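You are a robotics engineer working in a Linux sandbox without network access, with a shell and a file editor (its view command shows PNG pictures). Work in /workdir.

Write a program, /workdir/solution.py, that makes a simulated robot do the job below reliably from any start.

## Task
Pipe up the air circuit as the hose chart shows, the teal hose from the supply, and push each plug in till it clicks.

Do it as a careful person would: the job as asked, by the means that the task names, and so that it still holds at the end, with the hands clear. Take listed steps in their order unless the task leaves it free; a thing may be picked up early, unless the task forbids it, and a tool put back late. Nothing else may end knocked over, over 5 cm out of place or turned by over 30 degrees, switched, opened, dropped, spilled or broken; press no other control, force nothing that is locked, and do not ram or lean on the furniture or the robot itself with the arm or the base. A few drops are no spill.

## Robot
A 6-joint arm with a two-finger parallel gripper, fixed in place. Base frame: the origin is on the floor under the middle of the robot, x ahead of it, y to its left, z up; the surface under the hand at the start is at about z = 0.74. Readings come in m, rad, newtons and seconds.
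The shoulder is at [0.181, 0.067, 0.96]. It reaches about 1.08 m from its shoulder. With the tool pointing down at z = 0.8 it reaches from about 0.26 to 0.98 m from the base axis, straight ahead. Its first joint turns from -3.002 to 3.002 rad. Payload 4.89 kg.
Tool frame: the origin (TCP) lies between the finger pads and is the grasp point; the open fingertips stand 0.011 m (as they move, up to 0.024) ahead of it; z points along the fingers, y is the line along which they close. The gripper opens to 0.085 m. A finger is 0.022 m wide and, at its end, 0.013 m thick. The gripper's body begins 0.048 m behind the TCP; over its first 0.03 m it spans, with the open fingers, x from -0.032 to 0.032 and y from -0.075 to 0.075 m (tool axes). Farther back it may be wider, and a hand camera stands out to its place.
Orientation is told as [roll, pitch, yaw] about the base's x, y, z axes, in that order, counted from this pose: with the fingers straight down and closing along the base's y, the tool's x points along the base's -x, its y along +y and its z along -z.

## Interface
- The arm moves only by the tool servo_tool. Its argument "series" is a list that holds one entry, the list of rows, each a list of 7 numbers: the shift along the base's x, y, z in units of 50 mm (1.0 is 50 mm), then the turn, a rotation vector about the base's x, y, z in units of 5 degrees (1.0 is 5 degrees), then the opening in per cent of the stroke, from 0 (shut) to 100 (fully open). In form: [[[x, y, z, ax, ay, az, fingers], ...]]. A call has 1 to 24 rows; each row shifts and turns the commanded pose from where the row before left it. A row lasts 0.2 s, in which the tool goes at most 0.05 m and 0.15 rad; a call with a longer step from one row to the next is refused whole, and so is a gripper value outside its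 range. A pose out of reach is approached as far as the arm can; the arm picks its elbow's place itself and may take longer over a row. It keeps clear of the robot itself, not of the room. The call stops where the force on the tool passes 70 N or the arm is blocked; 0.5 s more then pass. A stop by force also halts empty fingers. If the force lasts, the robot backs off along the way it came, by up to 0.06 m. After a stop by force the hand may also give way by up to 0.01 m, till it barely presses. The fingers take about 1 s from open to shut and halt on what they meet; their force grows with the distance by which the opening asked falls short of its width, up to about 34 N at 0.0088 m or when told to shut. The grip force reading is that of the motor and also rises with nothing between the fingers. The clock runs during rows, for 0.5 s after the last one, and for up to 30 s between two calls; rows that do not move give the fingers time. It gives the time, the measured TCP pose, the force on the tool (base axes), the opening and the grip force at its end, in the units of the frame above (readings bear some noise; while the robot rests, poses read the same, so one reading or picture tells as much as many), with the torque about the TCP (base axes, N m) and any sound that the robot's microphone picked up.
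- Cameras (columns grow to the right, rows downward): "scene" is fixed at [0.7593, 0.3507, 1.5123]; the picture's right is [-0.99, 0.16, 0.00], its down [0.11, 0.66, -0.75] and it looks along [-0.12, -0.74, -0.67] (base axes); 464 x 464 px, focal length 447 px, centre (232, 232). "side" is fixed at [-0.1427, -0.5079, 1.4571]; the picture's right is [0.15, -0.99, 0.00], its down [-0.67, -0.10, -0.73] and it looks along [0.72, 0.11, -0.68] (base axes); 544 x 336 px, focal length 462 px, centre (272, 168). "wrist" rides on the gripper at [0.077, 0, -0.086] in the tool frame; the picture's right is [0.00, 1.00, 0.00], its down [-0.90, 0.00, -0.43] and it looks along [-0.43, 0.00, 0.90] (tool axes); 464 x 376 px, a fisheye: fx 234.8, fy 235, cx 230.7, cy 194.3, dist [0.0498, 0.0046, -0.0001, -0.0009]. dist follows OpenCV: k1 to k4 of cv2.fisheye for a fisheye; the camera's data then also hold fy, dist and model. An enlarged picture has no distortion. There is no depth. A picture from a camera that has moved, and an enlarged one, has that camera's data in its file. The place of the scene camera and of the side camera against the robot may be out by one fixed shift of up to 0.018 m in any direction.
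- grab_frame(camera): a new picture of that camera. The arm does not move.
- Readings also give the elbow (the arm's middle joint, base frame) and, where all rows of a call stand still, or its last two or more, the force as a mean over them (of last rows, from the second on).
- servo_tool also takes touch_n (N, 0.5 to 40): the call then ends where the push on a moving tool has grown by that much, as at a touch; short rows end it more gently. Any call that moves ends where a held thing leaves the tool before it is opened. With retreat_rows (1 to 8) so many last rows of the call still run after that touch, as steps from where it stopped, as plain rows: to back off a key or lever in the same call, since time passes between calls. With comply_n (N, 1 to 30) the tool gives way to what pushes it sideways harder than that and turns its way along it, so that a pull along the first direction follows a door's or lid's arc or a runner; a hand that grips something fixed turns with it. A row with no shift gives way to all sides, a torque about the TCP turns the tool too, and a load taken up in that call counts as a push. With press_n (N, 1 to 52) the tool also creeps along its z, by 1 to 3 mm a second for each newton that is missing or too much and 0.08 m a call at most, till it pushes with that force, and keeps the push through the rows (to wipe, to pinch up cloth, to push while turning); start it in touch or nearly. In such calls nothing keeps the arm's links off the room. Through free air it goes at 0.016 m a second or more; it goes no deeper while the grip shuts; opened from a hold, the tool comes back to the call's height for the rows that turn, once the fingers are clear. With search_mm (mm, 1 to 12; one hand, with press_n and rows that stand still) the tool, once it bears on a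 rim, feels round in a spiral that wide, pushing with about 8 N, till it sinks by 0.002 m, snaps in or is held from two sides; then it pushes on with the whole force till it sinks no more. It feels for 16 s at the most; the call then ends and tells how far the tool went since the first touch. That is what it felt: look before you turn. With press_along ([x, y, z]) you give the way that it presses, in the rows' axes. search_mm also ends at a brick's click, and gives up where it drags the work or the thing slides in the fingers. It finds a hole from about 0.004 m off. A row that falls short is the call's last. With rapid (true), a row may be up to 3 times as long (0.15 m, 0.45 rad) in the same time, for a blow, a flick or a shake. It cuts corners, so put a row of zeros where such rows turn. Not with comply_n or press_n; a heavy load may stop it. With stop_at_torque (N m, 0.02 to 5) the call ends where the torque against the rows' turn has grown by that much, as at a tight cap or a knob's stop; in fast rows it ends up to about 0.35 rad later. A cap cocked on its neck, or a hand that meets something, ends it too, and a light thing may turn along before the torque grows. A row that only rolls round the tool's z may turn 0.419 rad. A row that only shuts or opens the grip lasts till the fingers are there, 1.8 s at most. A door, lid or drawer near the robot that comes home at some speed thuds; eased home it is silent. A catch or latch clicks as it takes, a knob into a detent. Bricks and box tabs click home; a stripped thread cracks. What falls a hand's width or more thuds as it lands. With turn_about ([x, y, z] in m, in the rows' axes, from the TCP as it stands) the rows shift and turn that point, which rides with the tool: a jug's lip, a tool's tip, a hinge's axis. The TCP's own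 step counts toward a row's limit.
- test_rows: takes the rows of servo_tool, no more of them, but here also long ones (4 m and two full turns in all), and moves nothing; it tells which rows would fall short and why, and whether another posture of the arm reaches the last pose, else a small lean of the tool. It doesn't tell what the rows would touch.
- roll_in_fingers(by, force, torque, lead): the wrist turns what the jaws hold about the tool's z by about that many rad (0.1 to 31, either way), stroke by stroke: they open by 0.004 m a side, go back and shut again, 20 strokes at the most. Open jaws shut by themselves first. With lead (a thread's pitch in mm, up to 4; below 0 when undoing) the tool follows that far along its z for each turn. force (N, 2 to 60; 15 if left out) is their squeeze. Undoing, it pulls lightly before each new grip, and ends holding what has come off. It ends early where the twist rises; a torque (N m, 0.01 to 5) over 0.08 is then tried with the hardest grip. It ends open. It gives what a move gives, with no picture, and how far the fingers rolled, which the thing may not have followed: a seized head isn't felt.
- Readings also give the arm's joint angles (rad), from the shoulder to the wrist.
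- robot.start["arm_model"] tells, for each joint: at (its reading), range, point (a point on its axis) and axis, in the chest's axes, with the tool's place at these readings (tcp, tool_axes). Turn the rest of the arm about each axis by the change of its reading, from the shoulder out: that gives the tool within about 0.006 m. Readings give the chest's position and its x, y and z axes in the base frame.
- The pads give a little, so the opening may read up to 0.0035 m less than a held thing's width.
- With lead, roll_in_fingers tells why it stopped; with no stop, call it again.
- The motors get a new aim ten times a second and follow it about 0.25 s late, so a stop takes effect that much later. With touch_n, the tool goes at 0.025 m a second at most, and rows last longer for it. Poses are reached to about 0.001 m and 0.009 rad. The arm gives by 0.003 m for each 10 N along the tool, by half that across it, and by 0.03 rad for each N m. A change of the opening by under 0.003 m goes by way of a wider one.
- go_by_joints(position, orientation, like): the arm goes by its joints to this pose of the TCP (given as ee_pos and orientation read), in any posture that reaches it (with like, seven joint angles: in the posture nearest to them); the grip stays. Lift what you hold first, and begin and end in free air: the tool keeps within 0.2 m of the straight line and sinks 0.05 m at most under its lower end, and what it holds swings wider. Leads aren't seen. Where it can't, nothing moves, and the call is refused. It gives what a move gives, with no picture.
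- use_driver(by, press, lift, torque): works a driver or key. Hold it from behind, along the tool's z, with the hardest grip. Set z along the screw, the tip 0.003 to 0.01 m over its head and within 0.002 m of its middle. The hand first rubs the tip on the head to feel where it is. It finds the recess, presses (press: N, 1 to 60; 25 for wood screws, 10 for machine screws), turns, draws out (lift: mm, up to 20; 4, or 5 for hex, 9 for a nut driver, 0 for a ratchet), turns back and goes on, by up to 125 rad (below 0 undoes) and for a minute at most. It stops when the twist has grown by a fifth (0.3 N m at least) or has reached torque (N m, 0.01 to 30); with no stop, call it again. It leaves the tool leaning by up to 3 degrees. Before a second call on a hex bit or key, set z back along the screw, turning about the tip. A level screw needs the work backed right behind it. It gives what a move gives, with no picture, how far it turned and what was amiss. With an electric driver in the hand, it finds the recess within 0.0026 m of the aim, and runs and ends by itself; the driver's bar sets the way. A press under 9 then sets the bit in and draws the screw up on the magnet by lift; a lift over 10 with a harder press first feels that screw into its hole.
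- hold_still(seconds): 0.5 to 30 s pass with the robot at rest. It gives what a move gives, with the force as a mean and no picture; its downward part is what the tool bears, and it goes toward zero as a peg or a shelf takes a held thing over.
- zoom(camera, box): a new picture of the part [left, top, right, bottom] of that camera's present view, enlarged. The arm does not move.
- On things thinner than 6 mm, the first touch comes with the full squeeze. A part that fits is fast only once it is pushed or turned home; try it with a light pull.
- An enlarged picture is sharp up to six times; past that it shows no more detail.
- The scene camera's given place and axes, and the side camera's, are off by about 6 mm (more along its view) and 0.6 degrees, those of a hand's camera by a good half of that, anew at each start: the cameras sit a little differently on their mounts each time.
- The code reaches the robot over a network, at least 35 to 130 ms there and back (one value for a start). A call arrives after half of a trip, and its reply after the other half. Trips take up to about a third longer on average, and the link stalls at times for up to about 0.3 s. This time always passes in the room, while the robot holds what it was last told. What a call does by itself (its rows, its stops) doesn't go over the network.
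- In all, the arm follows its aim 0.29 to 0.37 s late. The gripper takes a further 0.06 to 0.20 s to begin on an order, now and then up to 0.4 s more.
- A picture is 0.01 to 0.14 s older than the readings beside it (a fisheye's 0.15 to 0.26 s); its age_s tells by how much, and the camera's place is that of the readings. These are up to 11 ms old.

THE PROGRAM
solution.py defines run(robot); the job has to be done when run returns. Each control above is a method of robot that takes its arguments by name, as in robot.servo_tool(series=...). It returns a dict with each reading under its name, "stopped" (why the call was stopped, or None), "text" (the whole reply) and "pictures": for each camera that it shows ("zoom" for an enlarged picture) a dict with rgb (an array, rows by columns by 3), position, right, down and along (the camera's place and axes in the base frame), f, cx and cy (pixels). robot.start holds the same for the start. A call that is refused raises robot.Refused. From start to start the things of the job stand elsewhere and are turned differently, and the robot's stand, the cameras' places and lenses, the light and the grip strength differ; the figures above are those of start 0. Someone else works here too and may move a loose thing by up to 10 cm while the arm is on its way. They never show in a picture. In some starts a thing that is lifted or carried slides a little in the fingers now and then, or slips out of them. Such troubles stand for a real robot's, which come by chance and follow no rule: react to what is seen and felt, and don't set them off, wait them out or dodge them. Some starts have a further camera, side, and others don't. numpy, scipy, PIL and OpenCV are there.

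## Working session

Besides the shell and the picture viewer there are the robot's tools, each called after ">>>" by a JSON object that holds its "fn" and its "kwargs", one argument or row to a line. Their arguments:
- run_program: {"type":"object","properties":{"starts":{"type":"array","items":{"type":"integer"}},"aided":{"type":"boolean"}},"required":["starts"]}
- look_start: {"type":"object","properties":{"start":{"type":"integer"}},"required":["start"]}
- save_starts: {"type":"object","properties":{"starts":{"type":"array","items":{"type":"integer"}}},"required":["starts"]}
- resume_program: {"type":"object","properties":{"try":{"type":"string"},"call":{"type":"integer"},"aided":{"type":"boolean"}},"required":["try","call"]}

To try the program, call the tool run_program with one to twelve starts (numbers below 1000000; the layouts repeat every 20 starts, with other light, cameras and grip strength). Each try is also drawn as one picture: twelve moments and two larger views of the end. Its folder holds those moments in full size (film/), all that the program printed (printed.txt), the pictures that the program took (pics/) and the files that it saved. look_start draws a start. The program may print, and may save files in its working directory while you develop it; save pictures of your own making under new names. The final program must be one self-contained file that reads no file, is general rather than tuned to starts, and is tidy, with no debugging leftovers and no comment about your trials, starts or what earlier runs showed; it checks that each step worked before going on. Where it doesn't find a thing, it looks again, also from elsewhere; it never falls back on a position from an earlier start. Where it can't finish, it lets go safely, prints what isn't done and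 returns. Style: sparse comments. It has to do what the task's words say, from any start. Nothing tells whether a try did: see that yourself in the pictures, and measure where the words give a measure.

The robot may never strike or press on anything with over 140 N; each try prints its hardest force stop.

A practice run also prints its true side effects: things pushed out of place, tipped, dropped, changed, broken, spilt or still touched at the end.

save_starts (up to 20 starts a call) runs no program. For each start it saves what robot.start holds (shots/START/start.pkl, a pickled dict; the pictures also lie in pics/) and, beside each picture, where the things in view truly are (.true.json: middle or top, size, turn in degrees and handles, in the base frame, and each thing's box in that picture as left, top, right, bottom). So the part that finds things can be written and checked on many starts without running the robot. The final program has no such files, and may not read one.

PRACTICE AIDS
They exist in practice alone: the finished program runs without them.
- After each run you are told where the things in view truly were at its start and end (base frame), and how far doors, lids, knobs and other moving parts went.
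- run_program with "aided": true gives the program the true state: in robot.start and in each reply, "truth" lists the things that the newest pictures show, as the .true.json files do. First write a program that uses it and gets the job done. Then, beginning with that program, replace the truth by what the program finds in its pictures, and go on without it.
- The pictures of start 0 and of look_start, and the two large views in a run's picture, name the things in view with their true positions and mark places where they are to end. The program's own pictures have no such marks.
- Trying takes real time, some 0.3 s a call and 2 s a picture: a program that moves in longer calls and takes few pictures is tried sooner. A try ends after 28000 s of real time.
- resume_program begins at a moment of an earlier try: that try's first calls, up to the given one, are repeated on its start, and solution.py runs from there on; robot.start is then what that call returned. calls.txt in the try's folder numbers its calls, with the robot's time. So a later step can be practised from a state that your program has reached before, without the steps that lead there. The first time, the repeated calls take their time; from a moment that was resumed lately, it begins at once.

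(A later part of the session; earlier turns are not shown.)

```bash
cd /workdir && cat dev/p1_core.py dev/p2_board.py
```

```text
"""Pipes up the pneumatic trainer: four hoses, eight push-in plugs."""
import collections
import contextlib
import functools
import itertools

import cv2
import numpy as np
from scipy import ndimage
from scipy.optimize import least_squares
from scipy.spatial import cKDTree
from scipy.spatial.transform import Rotation

UP = np.array([0.0, 0.0, 1.0])
TOOL_DOWN = np.diag([-1.0, 1.0, -1.0])
CAMERA_AT = np.array([0.077, 0.0, -0.086])
CAMERA_AXES = np.array([[0.0, -0.9028, -0.43], [1.0, 0.0, 0.0], [0.0, -0.43, 0.9028]])
STROKE = 0.085
ARM_GIVE = 0.0006
FIRST_JOINT_FREE = 1.86


class Trouble(Exception):
    """A step did not work out; the caller may look again and retry."""


class NoWay(Trouble):
    """No safe way leads to a pose, and the arm has not moved."""


# ---------------------------------------------------------------- geometry

def unit(v):
    v = np.asarray(v, float)
    return v / (np.linalg.norm(v, axis=-1, keepdims=True) + 1e-12)


def norm(v):
    return np.linalg.norm(v, axis=-1)


def heading(angle):
    return np.array([np.cos(angle), np.sin(angle), 0.0])


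def azimuth(v):
    return np.arctan2(v[1], v[0])


def angle_between(a, b):
    return np.arccos(np.clip(unit(a) @ unit(b), -1, 1))


def turn(rotvec):
    return Rotation.from_rotvec(rotvec).as_matrix()


def turn_between(a, b):
    return turn(unit(np.cross(a, b)) * angle_between(a, b))


def rotvec_to(R_from, R_to):
    return Rotation.from_matrix(R_to @ R_from.T).as_rotvec()


def frame(z, x):
    z = unit(z)
    x = unit(x - z * (z @ x))
    return np.column_stack([x, np.cross(z, x), z])


def flat(v):
    return v * np.array([1.0, 1.0, 0.0])


def at_height(p, z):
    return np.array([p[0], p[1], z])


def wrapped(angle):
    return (angle + np.pi) % (2 * np.pi) - np.pi


def stacked(poses):
    return tuple(np.array(a) for a in zip(*poses))


def lattice(centre, half, pitch):
    return centre + np.stack(np.meshgrid(*[np.arange(-h, h + 1e-9, pitch) for h in half]), -1).reshape(-1, 3)


def box_gap(P, low, high):
    d = np.maximum(low - P, P - high)
    return norm(np.maximum(d, 0)) + np.minimum(d.max(-1), 0)


def box_corners(low, high):
    return np.array(list(itertools.product(*zip(low, high))))


def eased(count):
    speed = np.minimum(np.minimum(np.arange(1, count + 1), np.arange(count, 0, -1)), 3.0)
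    return np.cumsum(speed) / speed.sum()


# ---------------------------------------------------------------- arm

class Kinematics:
    """Closed-form kinematics of the arm in its elbow-up posture."""

    def __init__(self, start):
        model = start["arm_model"]
        used = [i for i, a in enumerate(model["axis"]) if np.any(a)]
        pts, axes = np.array(model["point"])[used], np.array(model["axis"])[used]
        self.range = np.array(model["range"])[used]
        self.origin = np.array(start["chest position"]) + pts[0]
        offs = (pts - pts[0]) @ axes[1]
        planar = pts - pts[0] - np.outer(offs, axes[1])
        self.upper_side, self.fore_side, self.wrist_side = offs[1], offs[2], offs[4]
        self.upper, self.fore = norm(np.diff(planar[1:4], axis=0))
        self.link = abs((pts[5] - pts[4]) @ axes[4])
        self.hand = abs((model["tcp"] - pts[4]) @ axes[5])

    def solve(self, p, R):
        """Joint angles, joint centres and the margin to the limits for N poses."""
        z = R[:, :, 2]
        wrist = p - self.hand * z
        w = wrist - self.origin
        rho = np.maximum(norm(w[:, :2]), self.wrist_side + 1e-6)
        q1 = np.arctan2(w[:, 1], w[:, 0]) - np.arcsin(self.wrist_side / rho)
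        er = np.column_stack([np.cos(q1), np.sin(q1), 0 * q1])
        et = np.cross(UP, er)
        q5 = np.arccos(np.clip(np.sum(z * et, 1), -1, 1))
        link = unit(np.cross(z, et))
        pitch = np.arctan2(-link[:, 2], np.sum(link * er, 1))
        w1 = w - self.link * link
        r, h = np.sum(w1 * er, 1), w1[:, 2]
        span = np.hypot(r, h)
        q3 = np.arccos(np.clip((span ** 2 - self.upper ** 2 - self.fore ** 2) / (2 * self.upper * self.fore), -1, 1))
        q2 = np.arctan2(r, h) - np.arctan2(self.fore * np.sin(q3), self.upper + self.fore * np.cos(q3))
        q4 = q2 + q3 - pitch
        x = R[:, :, 0]
        q6 = np.arctan2(np.sum(np.cross(-link, x) * z, 1), np.sum(-link * x, 1))
        q = np.column_stack([q1, q2, q3, q4, q5, q6])
        margin = np.minimum(q - self.range[:, 0], self.range[:, 1] - q).min(1)
        off_body = np.minimum.reduce([FIRST_JOINT_FREE - np.abs(q1), 2.73 - q3, 5 * np.maximum(r - 0.29, h + 0.075)])
        margin = np.minimum.reduce([margin, off_body, q3 - 0.22, q5 - 0.3, np.pi - 0.3 - q5, (rho - self.wrist_side - 0.08) * 5])
        elbow = self.origin + self.upper * (np.sin(q2)[:, None] * er + np.cos(q2)[:, None] * UP)
        fore_end = self.origin + r[:, None] * er + h[:, None] * UP
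        joints = dict(elbow=elbow + self.fore_side * et, fore_end=fore_end + self.fore_side * et,
                      wrist1=fore_end + self.wrist_side * et, wrist2=wrist, side=et, link=link)
        return q, joints, margin

    def orientation(self, q):
        er = heading(q[0])
        et = np.cross(UP, er)
        pitch = q[1] + q[2] - q[3]
        link = np.cos(pitch) * er - np.sin(pitch) * UP
        z = np.cos(q[4]) * et + np.sin(q[4]) * np.cross(et, link)
        return frame(z, turn(z * q[5]) @ -link)

    def between(self, p0, R0, p1, R1, by_joints=False, step=0.035, swing=0.12):
        """Eased poses on a straight line, turning the short way or as the wrist's joints would."""
        w = rotvec_to(R0, R1)
        q = self.solve(np.array([p0, p1]), np.array([R0, R1]))[0]
        amount = max(norm(w), np.abs(q[1] - q[0]).max() * by_joints)
        n = int(np.ceil(max(norm(p1 - p0) / step, amount / swing, 0.5) * 1.25))
        return [(p0 + (p1 - p0) * s, self.orientation(q[0] + (q[1] - q[0]) * s) if by_joints and s < 0.9999 else turn(w * s) @ R0)
                for s in eased(n)]


class View:
    """A picture with its camera. Hand-camera views follow the current mount calibration."""

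    def __init__(self, pic, mount=None):
        self.rgb = pic["rgb"]
        self.f, self.cx, self.cy = pic["f"], pic["cx"] - 0.5, pic["cy"] - 0.5
        self.dist = pic.get("dist")
        self.given_at = np.array(pic["position"], float)
        self.given_axes = Rotation.from_matrix(np.column_stack([pic["right"], pic["down"], pic["along"]])).as_matrix()
        self.set_mount(mount)

    def set_mount(self, mount):
        self.at, self.axes = self.given_at, self.given_axes
        if mount is not None:
            self.at = self.given_at + self.given_axes @ mount[:3] + mount[6:9]
            self.axes = self.given_axes @ turn(mount[3:6])

    def depth(self, P):
        return (P - self.at) @ self.axes[:, 2]

    def project(self, P):
        q = (P - self.at) @ self.axes
        if self.dist is None:
            xy = q[..., :2] / np.maximum(q[..., 2:], 1e-3)
        else:
            th = np.arctan2(norm(q[..., :2]), q[..., 2])
            bent = th * (1 + sum(k * th ** (2 * i + 2) for i, k in enumerate(self.dist)))
            xy = unit(q[..., :2]) * bent[..., None]
        return xy * self.f + [self.cx, self.cy]

    def ray(self, uv):
        xy = (np.asarray(uv, float) - [self.cx, self.cy]) / self.f
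        return unit(np.concatenate([xy, np.ones_like(xy[..., :1])], -1) @ self.axes.T)

    def on_level(self, uv, z):
        d = self.ray(uv)
        return self.at + d * (z - self.at[2]) / np.minimum(d[..., 2:], -1e-3)

    def inside(self, uv, border=0):
        h, w = self.rgb.shape[:2]
        return (uv[..., 0] >= border) & (uv[..., 0] <= w - 1 - border) & (uv[..., 1] >= border) & (uv[..., 1] <= h - 1 - border)


def sample(image, uv, channel=None):
    h, w = image.shape[:2]
    x, y = np.clip(uv[..., 0], 0, w - 1.001), np.clip(uv[..., 1], 0, h - 1.001)
    i, j = y.astype(int), x.astype(int)
    a, b = y - i, x - j
    depth = image.size // (h * w)
    at, values = (i * w + j) * depth + (0 if channel is None else channel), image.reshape(-1)
    upper = values[at] * (1 - b) + values[at + depth] * b
    lower = values[at + w * depth] * (1 - b) + values[at + (w + 1) * depth] * b
    return upper * (1 - a) + lower * a


class Arm:
    """Moves the tool, keeps the latest readings and takes pictures."""

    def __init__(self, robot):
        self.robot = robot
        self.kin = Kinematics(robot.start)
        self.sounds = []
        self.read(robot.start)
        self.aim_p, self.aim_R = self.p, self.R
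        self.opening = self.width
        self.lens = robot.start["pictures"]["wrist"]
        self.mount = np.zeros(9)
        self.mount[6:9] = self.p + self.R @ CAMERA_AT - self.lens["position"]

    def read(self, reply):
        self.p = np.array(reply["ee_pos"], float)
        self.R = Rotation.from_euler("xyz", reply["orientation"]).as_matrix() @ TOOL_DOWN
        self.force = np.array(reply.get("mean force", reply["force"]), float)
        self.width = reply["gripper_width"]
        self.stopped = reply.get("stopped")
        self.text = reply.get("text", "")
        self.sounds += [line for line in self.text.splitlines() if line.startswith("heard")]

    def heard(self, *words):
        """Whether one of these sounds has come since it was last asked for."""
        before = len(self.sounds)
        self.sounds = [line for line in self.sounds if not any(word in line for word in words)]
        return len(self.sounds) < before

    def send(self, rows, **options):
        grip = float(np.clip(100 * self.opening / STROKE, 0, 100))
        series = [[float(a) for a in (*(d / 0.05), *(np.degrees(w) / 5), grip)] for d, w in rows]
        self.read(self.robot.servo_tool(series=[series], **options))
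        for d, w in rows:
            self.aim_p, self.aim_R = self.aim_p + d, turn(w) @ self.aim_R
        cut = bool(self.stopped) or "out of reach" in self.text
        say("off aim", self.p - self.aim_p, rotvec_to(self.R, self.aim_R)) if not cut and "press_n" not in options and (norm(self.p - self.aim_p) > 0.004 or norm(rotvec_to(self.R, self.aim_R)) > 0.04) else None
        if cut or "press_n" in options or norm(self.p - self.aim_p) > 0.004 + ARM_GIVE * norm(self.force):
            self.aim_p, self.aim_R = self.p - ARM_GIVE * self.force * (not cut), self.R
        return not cut

    def rows_through(self, poses):
        rows, p, R = [], self.aim_p, self.aim_R
        for p1, R1 in poses:
            d, w = p1 - p, rotvec_to(R, R1)
            n = int(max(1, np.ceil(norm(d) / 0.048), np.ceil(norm(w) / 0.14)))
            rows += [(d / n, w / n)] * n
            p, R = p1, R1
        return rows

    def follow(self, poses, rest=1, **options):
        """Runs through the poses, one row each. False if the arm was stopped on the way."""
        rows = self.rows_through(poses) + [(np.zeros(3), np.zeros(3))] * rest
        return all(self.send(rows[i:i + 24], **options) for i in range(0, len(rows), 24))

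    def move(self, p, R=None, step=0.035, rest=1, **options):
        R = self.aim_R if R is None else R
        return self.follow(self.kin.between(self.aim_p, self.aim_R, np.asarray(p, float), R, step=step), rest, **options)

    def wait(self, rows=2):
        self.follow([], rows)

    def set_opening(self, opening):
        self.opening = opening
        self.wait(3)

    def trim(self, p, R, within=0.0008, tries=3):
        """Removes what the servo left of the way to a pose."""
        for _ in range(tries):
            d, w = p - self.p, rotvec_to(self.R, R)
            if norm(d) < within and norm(w) < 0.015:
                break
            self.follow([(self.aim_p + 0.8 * d, turn(w * (norm(w) > 0.012)) @ self.aim_R)], 2)
        self.aim_p, self.aim_R = self.p, self.R

    def zoom(self, target, radius):
        """An enlarged hand-camera picture of a ball round the target."""
        axes = self.R @ CAMERA_AXES
        lens = View({**self.lens, "position": self.p + self.R @ CAMERA_AT,
                     "right": axes[:, 0], "down": axes[:, 1], "along": axes[:, 2]})
        u, v = lens.project(target)
        h, w = lens.rgb.shape[:2]
        half = np.clip(lens.f * np.arctan(radius / norm(target - lens.at)), 36, h / 2 - 8)
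        u, v = np.clip(u, half, w - half), np.clip(v, half, h - half)
        reply = self.robot.zoom(camera="wrist", box=[int(round(a)) for a in (u - half, v - half, u + half, v + half)])
        view = View(reply["pictures"]["zoom"], self.mount)
        view.tool_p, view.tool_R, view.opening = self.p, self.R, self.width
        return view


def looking_pose(target, away, distance, side):
    """Tool pose with the camera at that distance and bearing, the target clear above the fingers."""
    sight = unit([-0.19, 0.0, 0.98])
    R = frame(-away, side) @ frame(sight, np.array([1.0, 0.0, 0.0])).T
    return target + distance * unit(away) - R @ CAMERA_AT, R


def bearing(az, elevation):
    return np.cos(elevation) * heading(az) + np.sin(elevation) * UP



# ---------------------------------------------------------------- board

SOCKETS = {"B": (-0.045, 0.0), "A": (0.0, 0.0), "P": (0.045, 0.0), "AIR": (0.135, 0.0),
           "PULL": (-0.115, -0.09), "PUSH": (-0.015, -0.09), "OUT": (0.06, -0.09), "IN": (0.13, -0.09)}
LAYOUT = np.array([(u, v, 0.0) for u, v in SOCKETS.values()])
SOCKET_HEIGHT = 0.0725
PLATE = (-0.197, 0.178, -0.130, 0.059, -0.0425)


class Board:
    """The trainer's frame: origin in the mouth of socket A, x along the valve, y to the front."""

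    def __init__(self, origin, yaw):
        self.origin, self.yaw = origin, yaw
        self.axes = turn(UP * yaw)
        self.along, self.front = self.axes[:, 0], self.axes[:, 1]
        self.sockets = dict(zip(SOCKETS, self.place(LAYOUT)))
        self.middle = self.place(LAYOUT.mean(0))
        self.table = origin[2] - SOCKET_HEIGHT

    def place(self, local):
        return self.origin + np.asarray(local, float) @ self.axes.T

    def local(self, P):
        return (P - self.origin) @ self.axes

    def off_plate(self, P):
        return box_gap(self.local(P)[..., :2], PLATE[0:4:2], PLATE[1::2])


def plan_view(view, centre, half, z, pitch):
    """The picture laid onto a level plane, and the place of each of its pixels."""
    t = np.arange(-half, half, pitch)
    P = np.stack([*np.meshgrid(centre[0] + t, centre[1] + t), np.full((len(t), len(t)), z)], -1)
    return warp(view, P), P


def warp(view, P):
    uv = view.project(P).astype(np.float32)
    return cv2.remap(view.rgb.astype(np.float32), uv[..., 0], uv[..., 1], cv2.INTER_LINEAR)


def blueness(rgb):
    return np.clip((rgb[..., 2] - rgb[..., 1]) / (rgb[..., 2] + 25), 0, 0.45) / 0.45


def ring_candidates(view, centre, z):
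    rgb, P = plan_view(view, centre, 0.36, z, 0.001)
    r = norm(np.mgrid[-16:17, -16:17].T)

    def mean_over(image, r0, r1):
        kernel = ((r >= r0) & (r <= r1)).astype(np.float32)
        return cv2.filter2D(image, -1, kernel / kernel.sum())
    blue = blueness(rgb)
    ring = mean_over(blue, 4.5, 7.5)
    hole = 1 - (mean_over(rgb[..., 2], 0, 2.5) + 5) / (mean_over(rgb[..., 2], 4.5, 7.5) + 5)
    score = ring - 1.5 * mean_over(blue, 11, 15) + 0.5 * np.minimum(hole, 0.4) * (ring > 0.2)
    peaks = (score == ndimage.maximum_filter(score, 25)) & (score > 0.2) & (hole > 0.04)
    return P[peaks], score[peaks]


def spot_board(view, centre):
    """The board whose sockets best match the blue rings in a view from above, or None."""
    P, score = ring_candidates(view, centre, centre[2])
    best, board = 2.5, None
    for i, j in itertools.permutations(range(len(P)), 2):
        if abs(norm(P[i] - P[j]) - norm(LAYOUT[2] - LAYOUT[0])) < 0.008:
            guess = Board((P[i] + P[j]) / 2, azimuth(P[j] - P[i]))
            near = norm(guess.place(LAYOUT)[:, None] - P) < 0.005 + 0.1 * norm(LAYOUT)[:, None]
            if near.any(1).sum() >= 6 and (score * near).max(1).sum() > best:
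                best, board = (score * near).max(1).sum(), guess
    return board


def ring_centre(view, near, reach):
    """Pixel of the middle of the socket mouth close to a point, or None."""
    pitch = 0.00025
    if not view.inside(view.project(near), 8) or view.depth(near) < 0.05:
        return None
    rgb, P = plan_view(view, near, reach + 0.008, near[2], pitch)
    r = norm(np.mgrid[-28:29, -28:29].T) * pitch
    collar, mouth = (r > 0.0046) & (r < 0.0066), r < 0.0040
    kernel = (collar / collar.sum() - mouth / mouth.sum()).astype(np.float32)
    score = cv2.matchTemplate(blueness(rgb), kernel, cv2.TM_CCORR)
    _, best, _, (j, i) = cv2.minMaxLoc(score)
    if best < 0.3 or not (0 < i < score.shape[0] - 1 and 0 < j < score.shape[1] - 1):
        return None
    di, dj = ndimage.center_of_mass(np.clip(score - 0.8 * best, 0, None))
    return view.project(P[28, 28] + pitch * np.array([dj, di, 0]))


def reading_offset(views):
    """Shift from the frame of the camera's stated place to that of the tool readings."""
    A = np.vstack([np.hstack([v.tool_R, np.eye(3)]) for v in views])
    b = np.concatenate([v.tool_p - v.given_at for v in views])
    return np.linalg.lstsq(A, b, rcond=None)[0][3:]


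def calibrate(views, board, mount):
    """Fits the board's place and the camera's mount to the socket rings in the views."""
    for reach in (0.014, 0.004):
        for v in views:
            v.set_mount(mount)
        seen = [(v, k, ring_centre(v, s, reach)) for v in views for k, s in enumerate(board.place(LAYOUT))]
        seen = [o for o in seen if o[2] is not None]
        if len(seen) < 6:
            raise Trouble("too few sockets in sight")

        def misfit(x):
            for v in views:
                v.set_mount(np.r_[x[:6], mount[6:]])
            S = Board(x[6:9], x[9]).place(LAYOUT)
            return np.r_[np.ravel([(v.project(S[k]) - uv) / 0.25 for v, k, uv in seen]), x[:3] / 0.004, x[3:6] / 0.008]
        x = least_squares(misfit, np.r_[mount[:6], board.origin, board.yaw], loss="soft_l1", x_scale=0.001).x
        error = norm(misfit(x)[:-6].reshape(-1, 2)) * 0.25
        board, mount = Board(x[6:9], x[9]), np.r_[x[:6], mount[6:]]
    return board, mount, error
```

```bash
cd /workdir && cat dev/p3_plugs.py dev/p4_space.py
```

```text
# ---------------------------------------------------------------- plugs and hoses in pictures

PLUG_RADIUS, BODY, TIP, TAIL = 0.0075, 0.013, 0.026, 0.019
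HOSE_RADIUS, HOSE_LENGTH, HOSE_STEP = 0.003, 0.288, 0.005
LIGHT, DARK, WARM, YELLOW, TEAL, COOL = range(6)
HOSE_CHANNELS = {"yellow": (YELLOW, WARM), "teal": (TEAL, COOL)}


class Plug:
    """Middle of the black body, direction of the tip, and the hose as far as it is known."""

    def __init__(self, centre, way, colour=None, score=0.0, hose=None):
        self.centre, self.way, self.colour, self.score = centre, way, colour, score
        self.tip, self.tail = centre + TIP * way, centre - TAIL * way
        self.hose = self.tail - np.outer(np.arange(0, 0.03, HOSE_STEP), way) if hose is None else hose
        self.mate, self.views = None, []

    def side(self):
        """The direction across the plug that its hose curls to."""
        return frame(self.way, self.hose[len(self.hose) * 3 // 4] - self.tail + 1e-6)[:, 0]

    def bend(self, wrist):
        """Angle from the wrist to that side, anticlockwise once the plug points down."""
        return np.arctan2(np.cross(self.side(), wrist) @ self.way, self.side() @ frame(self.way, wrist)[:, 0])

    def turned(self, angle, origin=0):
        R = turn(UP * angle)
        return Plug(origin + R @ self.centre, R @ self.way, self.colour, hose=origin + self.hose @ R.T)

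    def drawn_to(self, centre, way=None):
        """The plug at another place, its hose following less and less toward the other end."""
        plug = Plug(centre, self.way if way is None else way, self.colour)
        plug.hose = self.hose + np.outer(np.linspace(1, 0, len(self.hose)), plug.tail - self.tail)
        return plug


def ramp(x, low, high):
    return np.clip((x - low) / (high - low), 0, 1)


def colour_maps(view, grey):
    """Channels of a picture, with the table's grey as the white point."""
    c = view.rgb.astype(np.float32) / np.float32(grey)
    r, g, b, top = c[..., 0], c[..., 1], c[..., 2], c.max(-1)
    warm = (np.minimum(r, 1.3 * g) - b) / (top + 0.15)
    cool = (np.minimum(g, b) - r) / (top + 0.1) * ramp(g / (b + 0.02), 0.6, 0.72)
    yellow, teal = ramp(warm, 0.18, 0.42), ramp(cool, 0.12, 0.32)
    yellow = np.maximum(yellow, cv2.dilate(yellow, np.ones((5, 5))) * ramp(top, 1.15, 1.4) * ramp(warm, 0.0, 0.08))
    dark = ramp(top, 0.62, 0.42) * (1 - np.maximum(yellow, teal))
    return np.dstack([np.log(c.mean(-1) + 0.25), dark, np.maximum(warm, 0), yellow, teal, np.maximum(cool, 0)])


def plug_probes(colour, gap):
    """Weighted sample points on a plug: along, across, toward the camera as seen from behind
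    and from ahead, channel, weight. Edges are pairs of points that far (mm) to either side."""
    hue, tint = HOSE_CHANNELS[colour]
    areas, edges = [], []

    def edge(s, a, behind, ahead, ds, da, channel, weight):
        for k in (1, -1):
            edges.append((s + k * gap * ds, a + k * gap * da, behind, ahead, channel, k * weight))
    for side in (1, -1):
        for s in (-10, -5, 0, 5, 10):
            areas.append((s, 4.5 * side, 6, 6, DARK, 0.025))
            edge(s, 7.45 * side, 0, 0, 0, side, LIGHT, 0.04)
        for s in (-15, -17.5):
            areas.append((s, 3 * side, 5, 5, YELLOW, 0.06))
            edge(s, 5.9 * side, 0, 0, 0, side, WARM, -0.05)
        for s in (-22, -25, -28):
            areas += [(s, side, 3, 3, hue, 0.04), (s, 7 * side, 0, 0, hue, -0.03)]
            edge(s, 3 * side, 0, 0, 0, side, tint, -0.05)
        for s in (16, 20):
            areas.append((s, side, 3, 3, DARK, -0.03))
        areas.append((0, 4 * side, 6, 6, YELLOW, -0.05))
        edge(12.9, 1.5 * side, 6.6, 3.2, 1, 0, LIGHT, 0.05)
        edge(12.8, 5.2 * side, 4.6, -4.6, 1, 0, LIGHT, 0.04)
        for a in (1, 3.5):
            edge(-13, a * side, 5.5 - a / 3, 6.8 - a / 4, -1, 0, WARM, 0.07)
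    return np.array(areas), np.array(edges)


def probe_values(view, centres, ways, probes):
    sight = unit(view.at - centres)
    across = unit(np.cross(ways, sight))
    toward = np.cross(across, ways)
    lift = np.where(1000 * np.sum((view.at - centres) * ways, 1)[:, None] < probes[:, 0], probes[:, 2], probes[:, 3])
    P = centres[:, None] + 0.001 * (probes[:, :1] * ways[:, None] + probes[:, 1:2] * across[:, None] + lift[..., None] * toward[:, None])
    return sample(view.maps, view.project(P), probes[:, 4].astype(int)) * probes[:, 5]


def match_plug(views, centres, ways, colour, gap):
    """How well each view shows a plug at each of these poses."""
    probes = np.vstack(plug_probes(colour, gap))
    return np.array([probe_values(v, centres, ways, probes).sum(1) for v in views])


def outline_probes():
    """Points on a plug's outline as in plug_probes, with the normal and the sign of the step in light, if known."""
    rows = [(s, 3.43, 0, 0, 0, 1, 0) for s in (15.5, 16.3, 17.1, 17.9, 18.7, 19.5, 23, 23.8)]
    rows += [(26.2, 0.7, 2, -2, 1, 0, 0), (25.4, 3.05, 0, 0, 0.6, 0.8, 0), (-18.8, 4.2, -3, 3, -1, 0, 0), (-18.8, 1.2, 2.8, 5.2, -1, 0, 0)]
    rows += [(13, a, np.sqrt(6.6 ** 2 - a * a), np.sqrt(3.43 ** 2 - a * a), 1, 0, 1) for a in (0.5, 1.5, 2.5)]
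    rows += [(13, a, np.sqrt(6.6 ** 2 - a * a), -np.sqrt(6.6 ** 2 - a * a), 1, 0, 1) for a in (4.3, 5.3)]
    rows += [(-13.45, a, np.sqrt(5.8 ** 2 - a * a), np.sqrt(5.4 ** 2 - a * a), -1, 0, 1) for a in (0.8, 2.2, 3.6)]
    rows += [(s, 2.98, 0, 0, 0, 1, 0) for s in (-20.3, -21.3)] + [(12.6, 7.05, 0, 0, 0.7, 0.7, 1), (-12.6, 6.85, 0, 0, -0.7, 0.7, 1)]
    rows += [(s, 7.35, 0, 0, 0, 1, 1) for s in (3, 5, 7, 9, 11)]
    return np.array([np.multiply(row, [1, side, 1, 1, 1, side, 1]) for row in rows for side in (1, -1)])


def match_held(view, centres, ways, colour, gap):
    """How well a close view shows the outline of a plug, given in the tool frame, where the pads leave it clear."""
    rim = outline_probes()
    P = centres[:, None] + 0.001 * rim[:, :1] * ways[:, None]
    clear = (np.abs(rim[:, 1]) < 7.2) | (np.cross(P - CAMERA_AT, [PAD_HALF, 0, PAD_END] - CAMERA_AT)[..., 1] > 0)
    centres, ways = view.tool_p + centres @ view.tool_R.T, ways @ view.tool_R.T
    outer, inner = (probe_values(view, centres, ways, np.column_stack([rim[:, :2] + k * rim[:, 4:6], rim[:, 2:4], [(LIGHT, 1)] * len(rim)]))
                    for k in (gap, -gap))
    step = np.where(rim[:, 6], outer - inner, np.abs(outer - inner))
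    areas = plug_probes(colour, gap)[0]
    return 0.03 * np.sum(clear * step / np.sqrt(np.abs(step) + 0.03), 1) + probe_values(view, centres, ways, areas).sum(1)


def agreed(values):
    """Mean over the views, the worst of them counting less: something may stand in the way there."""
    weights = np.clip(np.arange(len(values)) + 2 - len(values) / 2, 0, 1)
    return np.tensordot(weights / weights.sum(), np.sort(values, 0), 1)


def maximise(score, spread, rounds=10, count=160):
    """Cross-entropy search round zero."""
    rng = np.random.default_rng(0)
    mean, cov = np.zeros(len(spread)), np.diag(np.square(spread))
    for _ in range(rounds):
        x = rng.multivariate_normal(mean, cov, count)
        best = x[np.argsort(-score(x))[:count // 8]]
        cov = 0.75 * (best - mean).T @ (best - mean) / len(best) + 0.25 * cov
        mean = best.mean(0)
    return mean


def refine_plug(views, plug, shift=0.002, tilt=0.15):
    """Best fit near a plug's pose. One that lies level in a single view keeps its height."""
    free = np.array([1, 1, len(views) > 1 or plug.way[2] != 0], float)
    pixel = 1000 * min(v.depth(plug.centre) / v.f for v in views)
    centre, way = plug.centre, plug.way
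    for gap, scale in ((max(1.5, pixel), 1.0), (max(0.5, 0.8 * pixel), 0.3)):
        def poses(x):
            return centre + x[..., :3] * free, unit(way + x[..., 3:] * free)

        def score(x):
            return agreed(match_plug(views, *poses(x), plug.colour, gap)) - 2 * (x[:, 3:] @ way) ** 2
        centre, way = poses(maximise(score, scale * np.repeat([shift, tilt], 3)))
    return Plug(centre, way, plug.colour, agreed(match_plug(views, centre[None], way[None], plug.colour, max(1.5, pixel)))[0])


def refine_held(view, held, sways):
    """The plug in the tool frame as a close picture shows it. Depth and tilt show little, so they change reluctantly.
    Only one that is held by its hose sways out of the pads' plane."""
    middle = held.centre * [1, 0, 1]
    slant, sight = np.arctan2(held.way[0], held.way[2]), unit(middle - CAMERA_AT)
    axes = np.array([np.cross([0, 1, 0], sight), sight, [0, 1, 0]])

    def poses(x):
        tilt = slant + x[..., 3]
        return middle + x[..., :3] @ axes, unit(np.stack([np.sin(tilt), sways * x[..., 2] / 0.024, np.cos(tilt)], -1))

    def score(x, gap):
        return match_held(view, *poses(x), held.colour, gap) - 0.2 * np.tanh(norm(x / [0.03, 0.012, 0.01, 0.3]))
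    aside = np.arange(-0.006, 0.007, 0.0015) if sways else [0]
    grid = np.array(list(itertools.product(np.arange(-0.014, 0.018, 0.001), np.arange(-0.021, 0.016, 0.003), aside, np.arange(-0.6, 0.7, 0.15))))
    rough, fits = score(grid, 0.9), []
    for _ in range(4):
        x = grid[rough.argmax()]
        rough[norm((grid - x) / [0.004, 0.008, 1, 0.35]) < 1] = -9
        for gap, spread in ((0.5, [0.0007, 0.003, 0.0005, 0.1]), (0.22, [0.0002, 0.0015, 0.0001, 0.05])):
            x = x + maximise(lambda d: score(x + d, gap), spread, 8)
        fits.append(x)
    x = max(fits, key=lambda x: score(x[None], 0.22)[0])
    centre, way = poses(x)
    say("sideways", 1000 * centre[1])
    return Plug(centre * [1, sways, 1], way, held.colour, match_held(view, centre[None], way[None], held.colour, 0.22)[0])


def directions(count):
    k = np.arange(count) + 0.5
    z, a = 1 - 2 * k / count, 2.39996 * k
    return np.column_stack([np.sqrt(1 - z * z) * np.cos(a), np.sqrt(1 - z * z) * np.sin(a), z])


def find_plugs(views, places, ways, colours, most=6, least=0.62):
    """Plugs whose brass nut lies at one of the places, best first."""
    def seen(P, channel):
        return agreed([sample(v.maps, v.project(P), channel) * v.inside(v.project(P)) for v in views])
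    nuts = places[seen(places, YELLOW) > 0.55]
    near_dark = agreed([sample(cv2.dilate(v.maps[..., DARK], np.ones((k, k))), v.project(nuts))
                        for v in views for k in [int(0.016 * v.f / v.depth(places.mean(0))) | 1]])
    nuts = nuts[near_dark > 0.6]
    nuts = nuts[::len(nuts) // 6000 + 1]
    body = seen(nuts[:, None] + 0.009 * ways, DARK) + seen(nuts[:, None] + 0.022 * ways, DARK)
    guesses = []
    for colour in colours:
        rough = body + seen(nuts[:, None] - 0.009 * ways, HOSE_CHANNELS[colour][0])
        order = np.argsort(-rough, axis=None)[:24000 // len(views)]
        i, j = np.unravel_index(order[rough.flat[order] > 1.9], rough.shape)
        centres = nuts[i] + 0.016 * ways[j]
        scores = agreed(match_plug(views, centres, ways[j], colour, 2.0))
        guesses += [(s, c, w, colour) for s, c, w in zip(scores, centres, ways[j]) if s > least - 0.2]
    tried, plugs = [], []
    for _, centre, way, colour in sorted(guesses, key=lambda g: -g[0]):
        if len(tried) < 2 * most and all(norm(centre - c) > 0.009 for c in tried):
            tried.append(centre)
            plugs.append(refine_plug(views, Plug(centre, way, colour)))
    plugs.sort(key=lambda p: -p.score)
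    return [p for k, p in enumerate(plugs) if p.score > least and all(norm(p.centre - q.centre) > 0.011 for q in plugs[:k])][:most]


def trace_hose(views, plug, ends):
    """Follows a hose from its plug. Gives the line, and (cost, line) for each of the ends that it reaches."""
    step, hue = HOSE_STEP, HOSE_CHANNELS[plug.colour][0]
    maps = [np.maximum(v.maps[..., hue], 0.6 * v.maps[..., YELLOW + TEAL - hue]) for v in views]
    if len(views) == 1:
        bends = np.column_stack([np.linspace(-0.6, 0.6, 11), np.zeros(11)])
    else:
        bends = np.array([(0, 0)] + [(r * np.cos(a + 3 * r), r * np.sin(a + 3 * r)) for r in (0.13, 0.29, 0.52) for a in np.arange(6) * np.pi / 3])
    paths, ahead, costs = plug.tail[None, None], -plug.way[None], np.zeros(1)
    line, reached, spread = plug.hose, {}, np.reshape([-0.002, 0, 0.002], (3, 1, 1))
    for k in range(int(1.2 * HOSE_LENGTH / step)):
        left = unit(np.cross(UP + 1e-3 * (len(views) - 1), ahead))
        ahead = unit(ahead[:, None] + bends[:, :1] * left[:, None] + bends[:, 1:] * np.cross(ahead, left)[:, None]).reshape(-1, 3)
        heads = np.repeat(paths[:, -1], len(bends), 0) + step * ahead
        on = [sample(shown, v.project(heads + spread * unit(np.cross(v.at - heads, ahead)))).mean(0) for v, shown in zip(views, maps)]
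        costs = (costs[:, None] + 2 * norm(bends) ** 2).ravel() + min(len(views), 3) ** 0.5 * (1 - np.mean(on, 0))
        order = np.argsort(costs)[:800]
        cells = np.round(np.column_stack([heads[order] / 0.0015, ahead[order] / 0.15]))
        keep = order[np.sort(np.unique(cells, axis=0, return_index=True)[1])[:150]]
        paths = np.concatenate([paths[keep // len(bends)], heads[keep, None]], 1)
        ahead, costs = ahead[keep], costs[keep]
        if costs[0] > 8 + 0.4 * k:
            break
        if costs[0] < 2 + (0.2 if len(views) == 1 else 0.33) * k and k * step < HOSE_LENGTH:
            line = paths[0]
        for end in ends if k * step > 0.85 * HOSE_LENGTH else []:
            total = costs + 10 * (1 - ahead @ end.way) + (norm(paths[:, -1] - end.tail) / 0.003) ** 2
            if total.min() < reached.get(end, (24,))[0]:
                reached[end] = total.min(), paths[total.argmin()]
    return line, reached


def clearly_seen(views, line, colour):
    """For each point of a line: whether the views leave no doubt that the hose runs there."""
    on = agreed([sample(v.maps, v.project(line), HOSE_CHANNELS[colour][0]) for v in views])
    return ndimage.uniform_filter1d(on, 5) > 0.85


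def with_hoses(views, plugs):
    """Those of the plugs that have a hose on them, paired up where both ends show."""
    pairs, kept = [], []
    for plug in plugs:
        plug.views = views
        plug.hose, reached = trace_hose(views, plug, [p for p in plugs if p is not plug and p.colour == plug.colour])
        pairs += [(cost - 20 * (plug.score + end.score), line, plug, end) for end, (cost, line) in reached.items()]

    def is_new(plug, line):
        return plug not in kept and all(np.mean(norm(line[:, None] - p.hose).min(1) < 0.004) < 0.4 for p in kept)
    for _, line, a, b in sorted(pairs, key=lambda pair: pair[0]):
        if is_new(a, line) and is_new(b, line):
            a.mate, b.mate, a.hose, b.hose = b, a, line, line[::-1]
            kept += [a, b]
    for plug in plugs:
        if plug.score > 0.9 and len(plug.hose) > 30 and is_new(plug, plug.hose):
            kept.append(plug)
    return kept


# ---------------------------------------------------------------- free space

PARTS = [(-0.100, 0.065, -0.015, 0.015, -0.0135), (-0.028, -0.017, -0.030, -0.014, -0.022), (0.017, 0.028, -0.030, -0.014, -0.022),
         (0.042, 0.148, -0.105, -0.075, -0.014), (0.089, 0.101, -0.096, -0.084, -0.001), (-0.129, -0.101, -0.104, -0.076, -0.014),
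         (-0.029, -0.001, -0.104, -0.076, -0.014), (-0.178, -0.029, -0.100, -0.080, -0.018), (0.118, 0.152, -0.017, 0.017, -0.014),
         (0.152, 0.172, -0.140, 0.005, -0.022)]
PAD_HALF, PAD_END = 0.011, 0.024
REAR = -0.5


def hand_boxes(opening):
    """The hand's +y half as boxes in the tool frame, the two finger boxes first."""
    h = 500 * opening
    boxes = [(-11, h, -14, 11, h + 6.5, 24), (-11, h, -20, 11, h + 13, 18), (-13, h + 4, -35, 13, h + 31, -18),
             (-19, h / 2, -85, 19, h + 20, -28), (-14, 35, -94, 14, 75, -35), (-32, 0, -100, 32, 42, -48),
             (-54, 0, -120, -30, 17, -84), (-38, 0, -190, 38, 38, -100), (61, 0, -117, 99, 15, -79), (38, 0, -130, 70, 9, -100)]
    return np.array(boxes).reshape(-1, 2, 3) / 1000


def hand_corners(opening):
    return np.array([box_corners(*box) * [1, side, 1] for box in hand_boxes(opening) for side in (1, -1)])


@functools.lru_cache(maxsize=None)
def hand_field(opening):
    """Distance to the hand on a grid in the tool frame, and the grid's first corner and pitch."""
    low, pitch = np.array([-0.07, 0.0, -0.2], np.float32), 0.002
    P = low + np.float32(pitch) * np.moveaxis(np.indices((93, 46, 121), np.float32), 0, -1)
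    return np.min([box_gap(P, *box) for box in np.float32(hand_boxes(opening))], 0), low, pitch


def shell(low, high, pitch):
    axes = [np.linspace(a, b, int(np.ceil((b - a) / pitch)) + 1) for a, b in zip(low, high)]
    P = np.stack(np.meshgrid(*axes), -1).reshape(-1, 3)
    return P[box_gap(P, low - np.array([0, 0, 1]), high) > -1e-6]


def balls(centres, radius):
    return np.column_stack([np.reshape(centres, (-1, 3)), np.full(len(centres), radius)])


def plug_balls(plug):
    return balls(plug.centre + np.outer([-0.014, -0.007, 0, 0.007, 0.013, 0.019], plug.way), PLUG_RADIUS)


def arch(a, b):
    """Rough line of the hose between two plugs: a straight leg at each, and a round bend."""
    s = np.linspace(0, 1, 24)[:, None]
    lead = (a.tail - b.tail) @ (a.way + b.way) / 4

    def curve(leg):
        p, q = a.tail - max(leg + lead, 0) * a.way, b.tail - max(leg - lead, 0) * b.way
        k = 0.67 * max(norm(p - q), 0.05)
        bend = (1 - s) ** 3 * p + 3 * s * (1 - s) ** 2 * (p - k * a.way) + 3 * s * s * (1 - s) * (q - k * b.way) + s ** 3 * q
        return np.vstack([a.tail, bend, b.tail])
    line = min(map(curve, np.arange(-0.03, 0.13, 0.004)), key=lambda c: abs(norm(np.diff(c, axis=0)).sum() - HOSE_LENGTH))
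    run = np.r_[0, np.cumsum(norm(np.diff(line, axis=0)))]
    return np.column_stack([np.interp(np.linspace(0, run[-1], 58), run, x) for x in line.T])


class Space:
    """The things in the room as balls, and how far the hand and the arm keep from them."""

    def __init__(self, kin, board):
        self.kin, self.board = kin, board
        plate = shell(np.array([PLATE[0], PLATE[2], PLATE[4]]), np.array(PLATE[1::2] + PLATE[4:]), 0.007)
        rim = plate[box_gap(plate[:, :2], PLATE[0:4:2], PLATE[1::2]) > -1e-6]
        parts = [shell(np.array([u0, v0, PLATE[4] + 0.007]), np.array([u1, v1, top]), 0.007) for u0, u1, v0, v1, top in PARTS]
        collar = [0.0065 * heading(a) - 0.003 * UP for a in np.arange(12) * np.pi / 6]
        self.things = {name: np.vstack([balls([p - 0.007 * UP], 0.0095), balls(p + collar, 0.003)]) for name, p in board.sockets.items()}
        self.things["board"] = balls(board.place(np.vstack([rim, *parts])), 0.0005)
        self.things["stand"] = balls(at_height(kin.origin, 0) + np.outer(np.arange(0.6, 0.9, 0.08), UP), 0.16)

    @contextlib.contextmanager
    def supposing(self, more):
        self.things["supposed"] = more
        yield
        del self.things["supposed"]

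    def cloud(self, without=()):
        return np.vstack([balls([], 0)] + [b for name, b in self.things.items() if name not in without])

    def height_over_floor(self, P):
        low, high = np.array([PLATE[0], PLATE[2], -1.0]), np.array(PLATE[1::2] + PLATE[4:])
        local = self.board.local(P)
        return np.minimum.reduce([P[..., 2] - self.board.table, box_gap(local, low, high), local[..., 1] - REAR])

    def point_gaps(self, P, without=(), floor=True):
        gaps = self.height_over_floor(P) if floor else np.ones(P.shape[:-1])
        cloud = self.cloud(without)
        for radius in np.unique(cloud[:, 3]):
            tree = cKDTree(cloud[cloud[:, 3] == radius, :3], balanced_tree=False)
            gaps = np.minimum(gaps, tree.query(P, distance_upper_bound=0.12 + radius)[0] - radius)
        return gaps

    def gaps(self, p, R, opening, without=(), load=None, least_margin=0.04):
        """Least clearance at each tool pose, or -1 where the arm cannot take it."""
        _, joints, margin = self.kin.solve(p, R)
        gaps = np.full(len(p), -1.0)
        able = np.flatnonzero(margin > least_margin)
        if not len(able):
            return gaps
        p, R, joints = p[able], R[able], {k: v[able] for k, v in joints.items()}
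        cloud = np.float32(self.cloud(without))
        cloud = cloud[box_gap(cloud[:, :3], p.min(0), p.max(0)) < 0.25 + cloud[:, 3]]
        field, low, pitch = hand_field(round(opening, 3))
        hand = np.empty(len(p))
        for k in range(len(p)):
            local = (cloud[:, :3] - np.float32(p[k])) @ np.float32(R[k])
            local[:, 1] = np.abs(local[:, 1])
            cell = np.rint((local - low) / pitch)
            near = np.clip(cell, 0, np.float32(field.shape) - 1)
            hand[k] = np.min(field[tuple(near.astype(int).T)] + pitch * np.abs(cell - near) @ np.float32([0.7] * 3) - cloud[:, 3], initial=1)
        corners = self.height_over_floor(p[:, None, None] + np.einsum("nij,bcj->nbci", R, hand_corners(opening))).min(2)
        corners[:, :4] = 5 * corners[:, :4] + 0.008
        chain = [p - 0.19 * R[:, :, 2], joints["wrist2"], joints["wrist1"], joints["fore_end"]]
        chain += [joints["fore_end"] + s * (joints["elbow"] - joints["fore_end"]) for s in (0.2, 0.4, 0.6, 0.8, 1)]
        arm = self.point_gaps(np.stack(chain, 1), ("stand", *without)) - [0.045, 0.066, 0.066, 0.066, 0.05, 0.05, 0.06, 0.07, 0.085]
        gaps[able] = np.minimum.reduce([hand, corners.min(1), arm.min(1) - 0.005])
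        if load is not None:
            carried = self.point_gaps(p[:, None] + load[:, :3] @ R.transpose(0, 2, 1), without) - load[:, 3]
            gaps[able] = np.minimum(gaps[able], carried.min(1))
        return gaps

    def sight_is_free(self, target, eyes, without=()):
        steps = np.r_[np.arange(0.012, 0.1, 0.005), np.arange(0.1, 0.2, 0.01)][:, None]
        return self.point_gaps(target + steps * unit(eyes - target)[:, None], without).min(1) > 0.001

    def is_smooth(self, p, R):
        q, _, margin = self.kin.solve(p, R)
        return np.abs(np.diff(q, axis=0)).max() < 0.45 and margin[1:].min() > min(0.03, margin[0] - 0.005)

    def detours(self, p0, R0, p1, R1):
        yield []
        top, halfway = max(p0[2], p1[2]), turn(rotvec_to(R0, R1) / 2) @ R0
        for rise in (0.0, 0.03, 0.07, 0.12, 0.2):
            yield [(at_height((p0 + p1) / 2, top + rise), halfway)]
            for back in (0.0, 0.06):
                yield [(at_height(p0 - back * R0[:, 2], top + rise + back), R0), (at_height(p1 - back * R1[:, 2], top + rise + back), R1)]
        rng = np.random.default_rng(0)
        for spread in np.linspace(0.02, 0.14, 40):
            shifts = spread * (rng.normal(size=(3, 3)) + 0.7 * UP + 0.5 * self.board.front)
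            out, middle, back = (p0 + shifts[0], R0), ((p0 + p1) / 2 + shifts[1], halfway), (p1 + shifts[2], R1)
            yield from ([middle], [out, back], [out, (at_height(middle[0], max(top, self.board.origin[2] + 0.2) + spread), R0), back])

    def route(self, p0, R0, p1, R1, opening, load=None, room=0.02, **pace):
        """Poses of a way that keeps clear of everything, and by how much it falls short of that."""
        ends = self.gaps(np.array([p0, p1]), np.array([R0, R1]), opening, load=load, least_margin=-1)
        far = np.abs(np.diff(self.kin.solve(np.array([p0, p1]), np.array([R0, R1]))[0], axis=0)).max() > 0.8
        best = (-np.inf, None)
        for vias in self.detours(p0, R0, p1, R1):
            stops = [(p0, R0), *vias, (p1, R1)]
            for by_joints in (False, True)[:1 + far]:
                poses = [pose for a, b in zip(stops, stops[1:]) for pose in self.kin.between(*a, *b, by_joints, **pace)]
                p, R = (np.array(a) for a in zip((p0, R0), *poses))
                if not self.is_smooth(p, R):
                    continue
                p, R = np.vstack([p[1:], (p[1:] + p[:-1]) / 2]), np.vstack([R[1:], R[1:]])
                need = np.minimum(room, np.minimum(ends[0] + 0.15 * norm(p - p0), ends[1] + 0.15 * norm(p - p1))) - 0.002
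                slack = np.min(self.gaps(p, R, opening, load=load, least_margin=-1) - need)
                if slack >= 0:
                    return poses, 0.0
                best = max(best, (slack, poses), key=lambda b: b[0])
        return best[1], -best[0]
```

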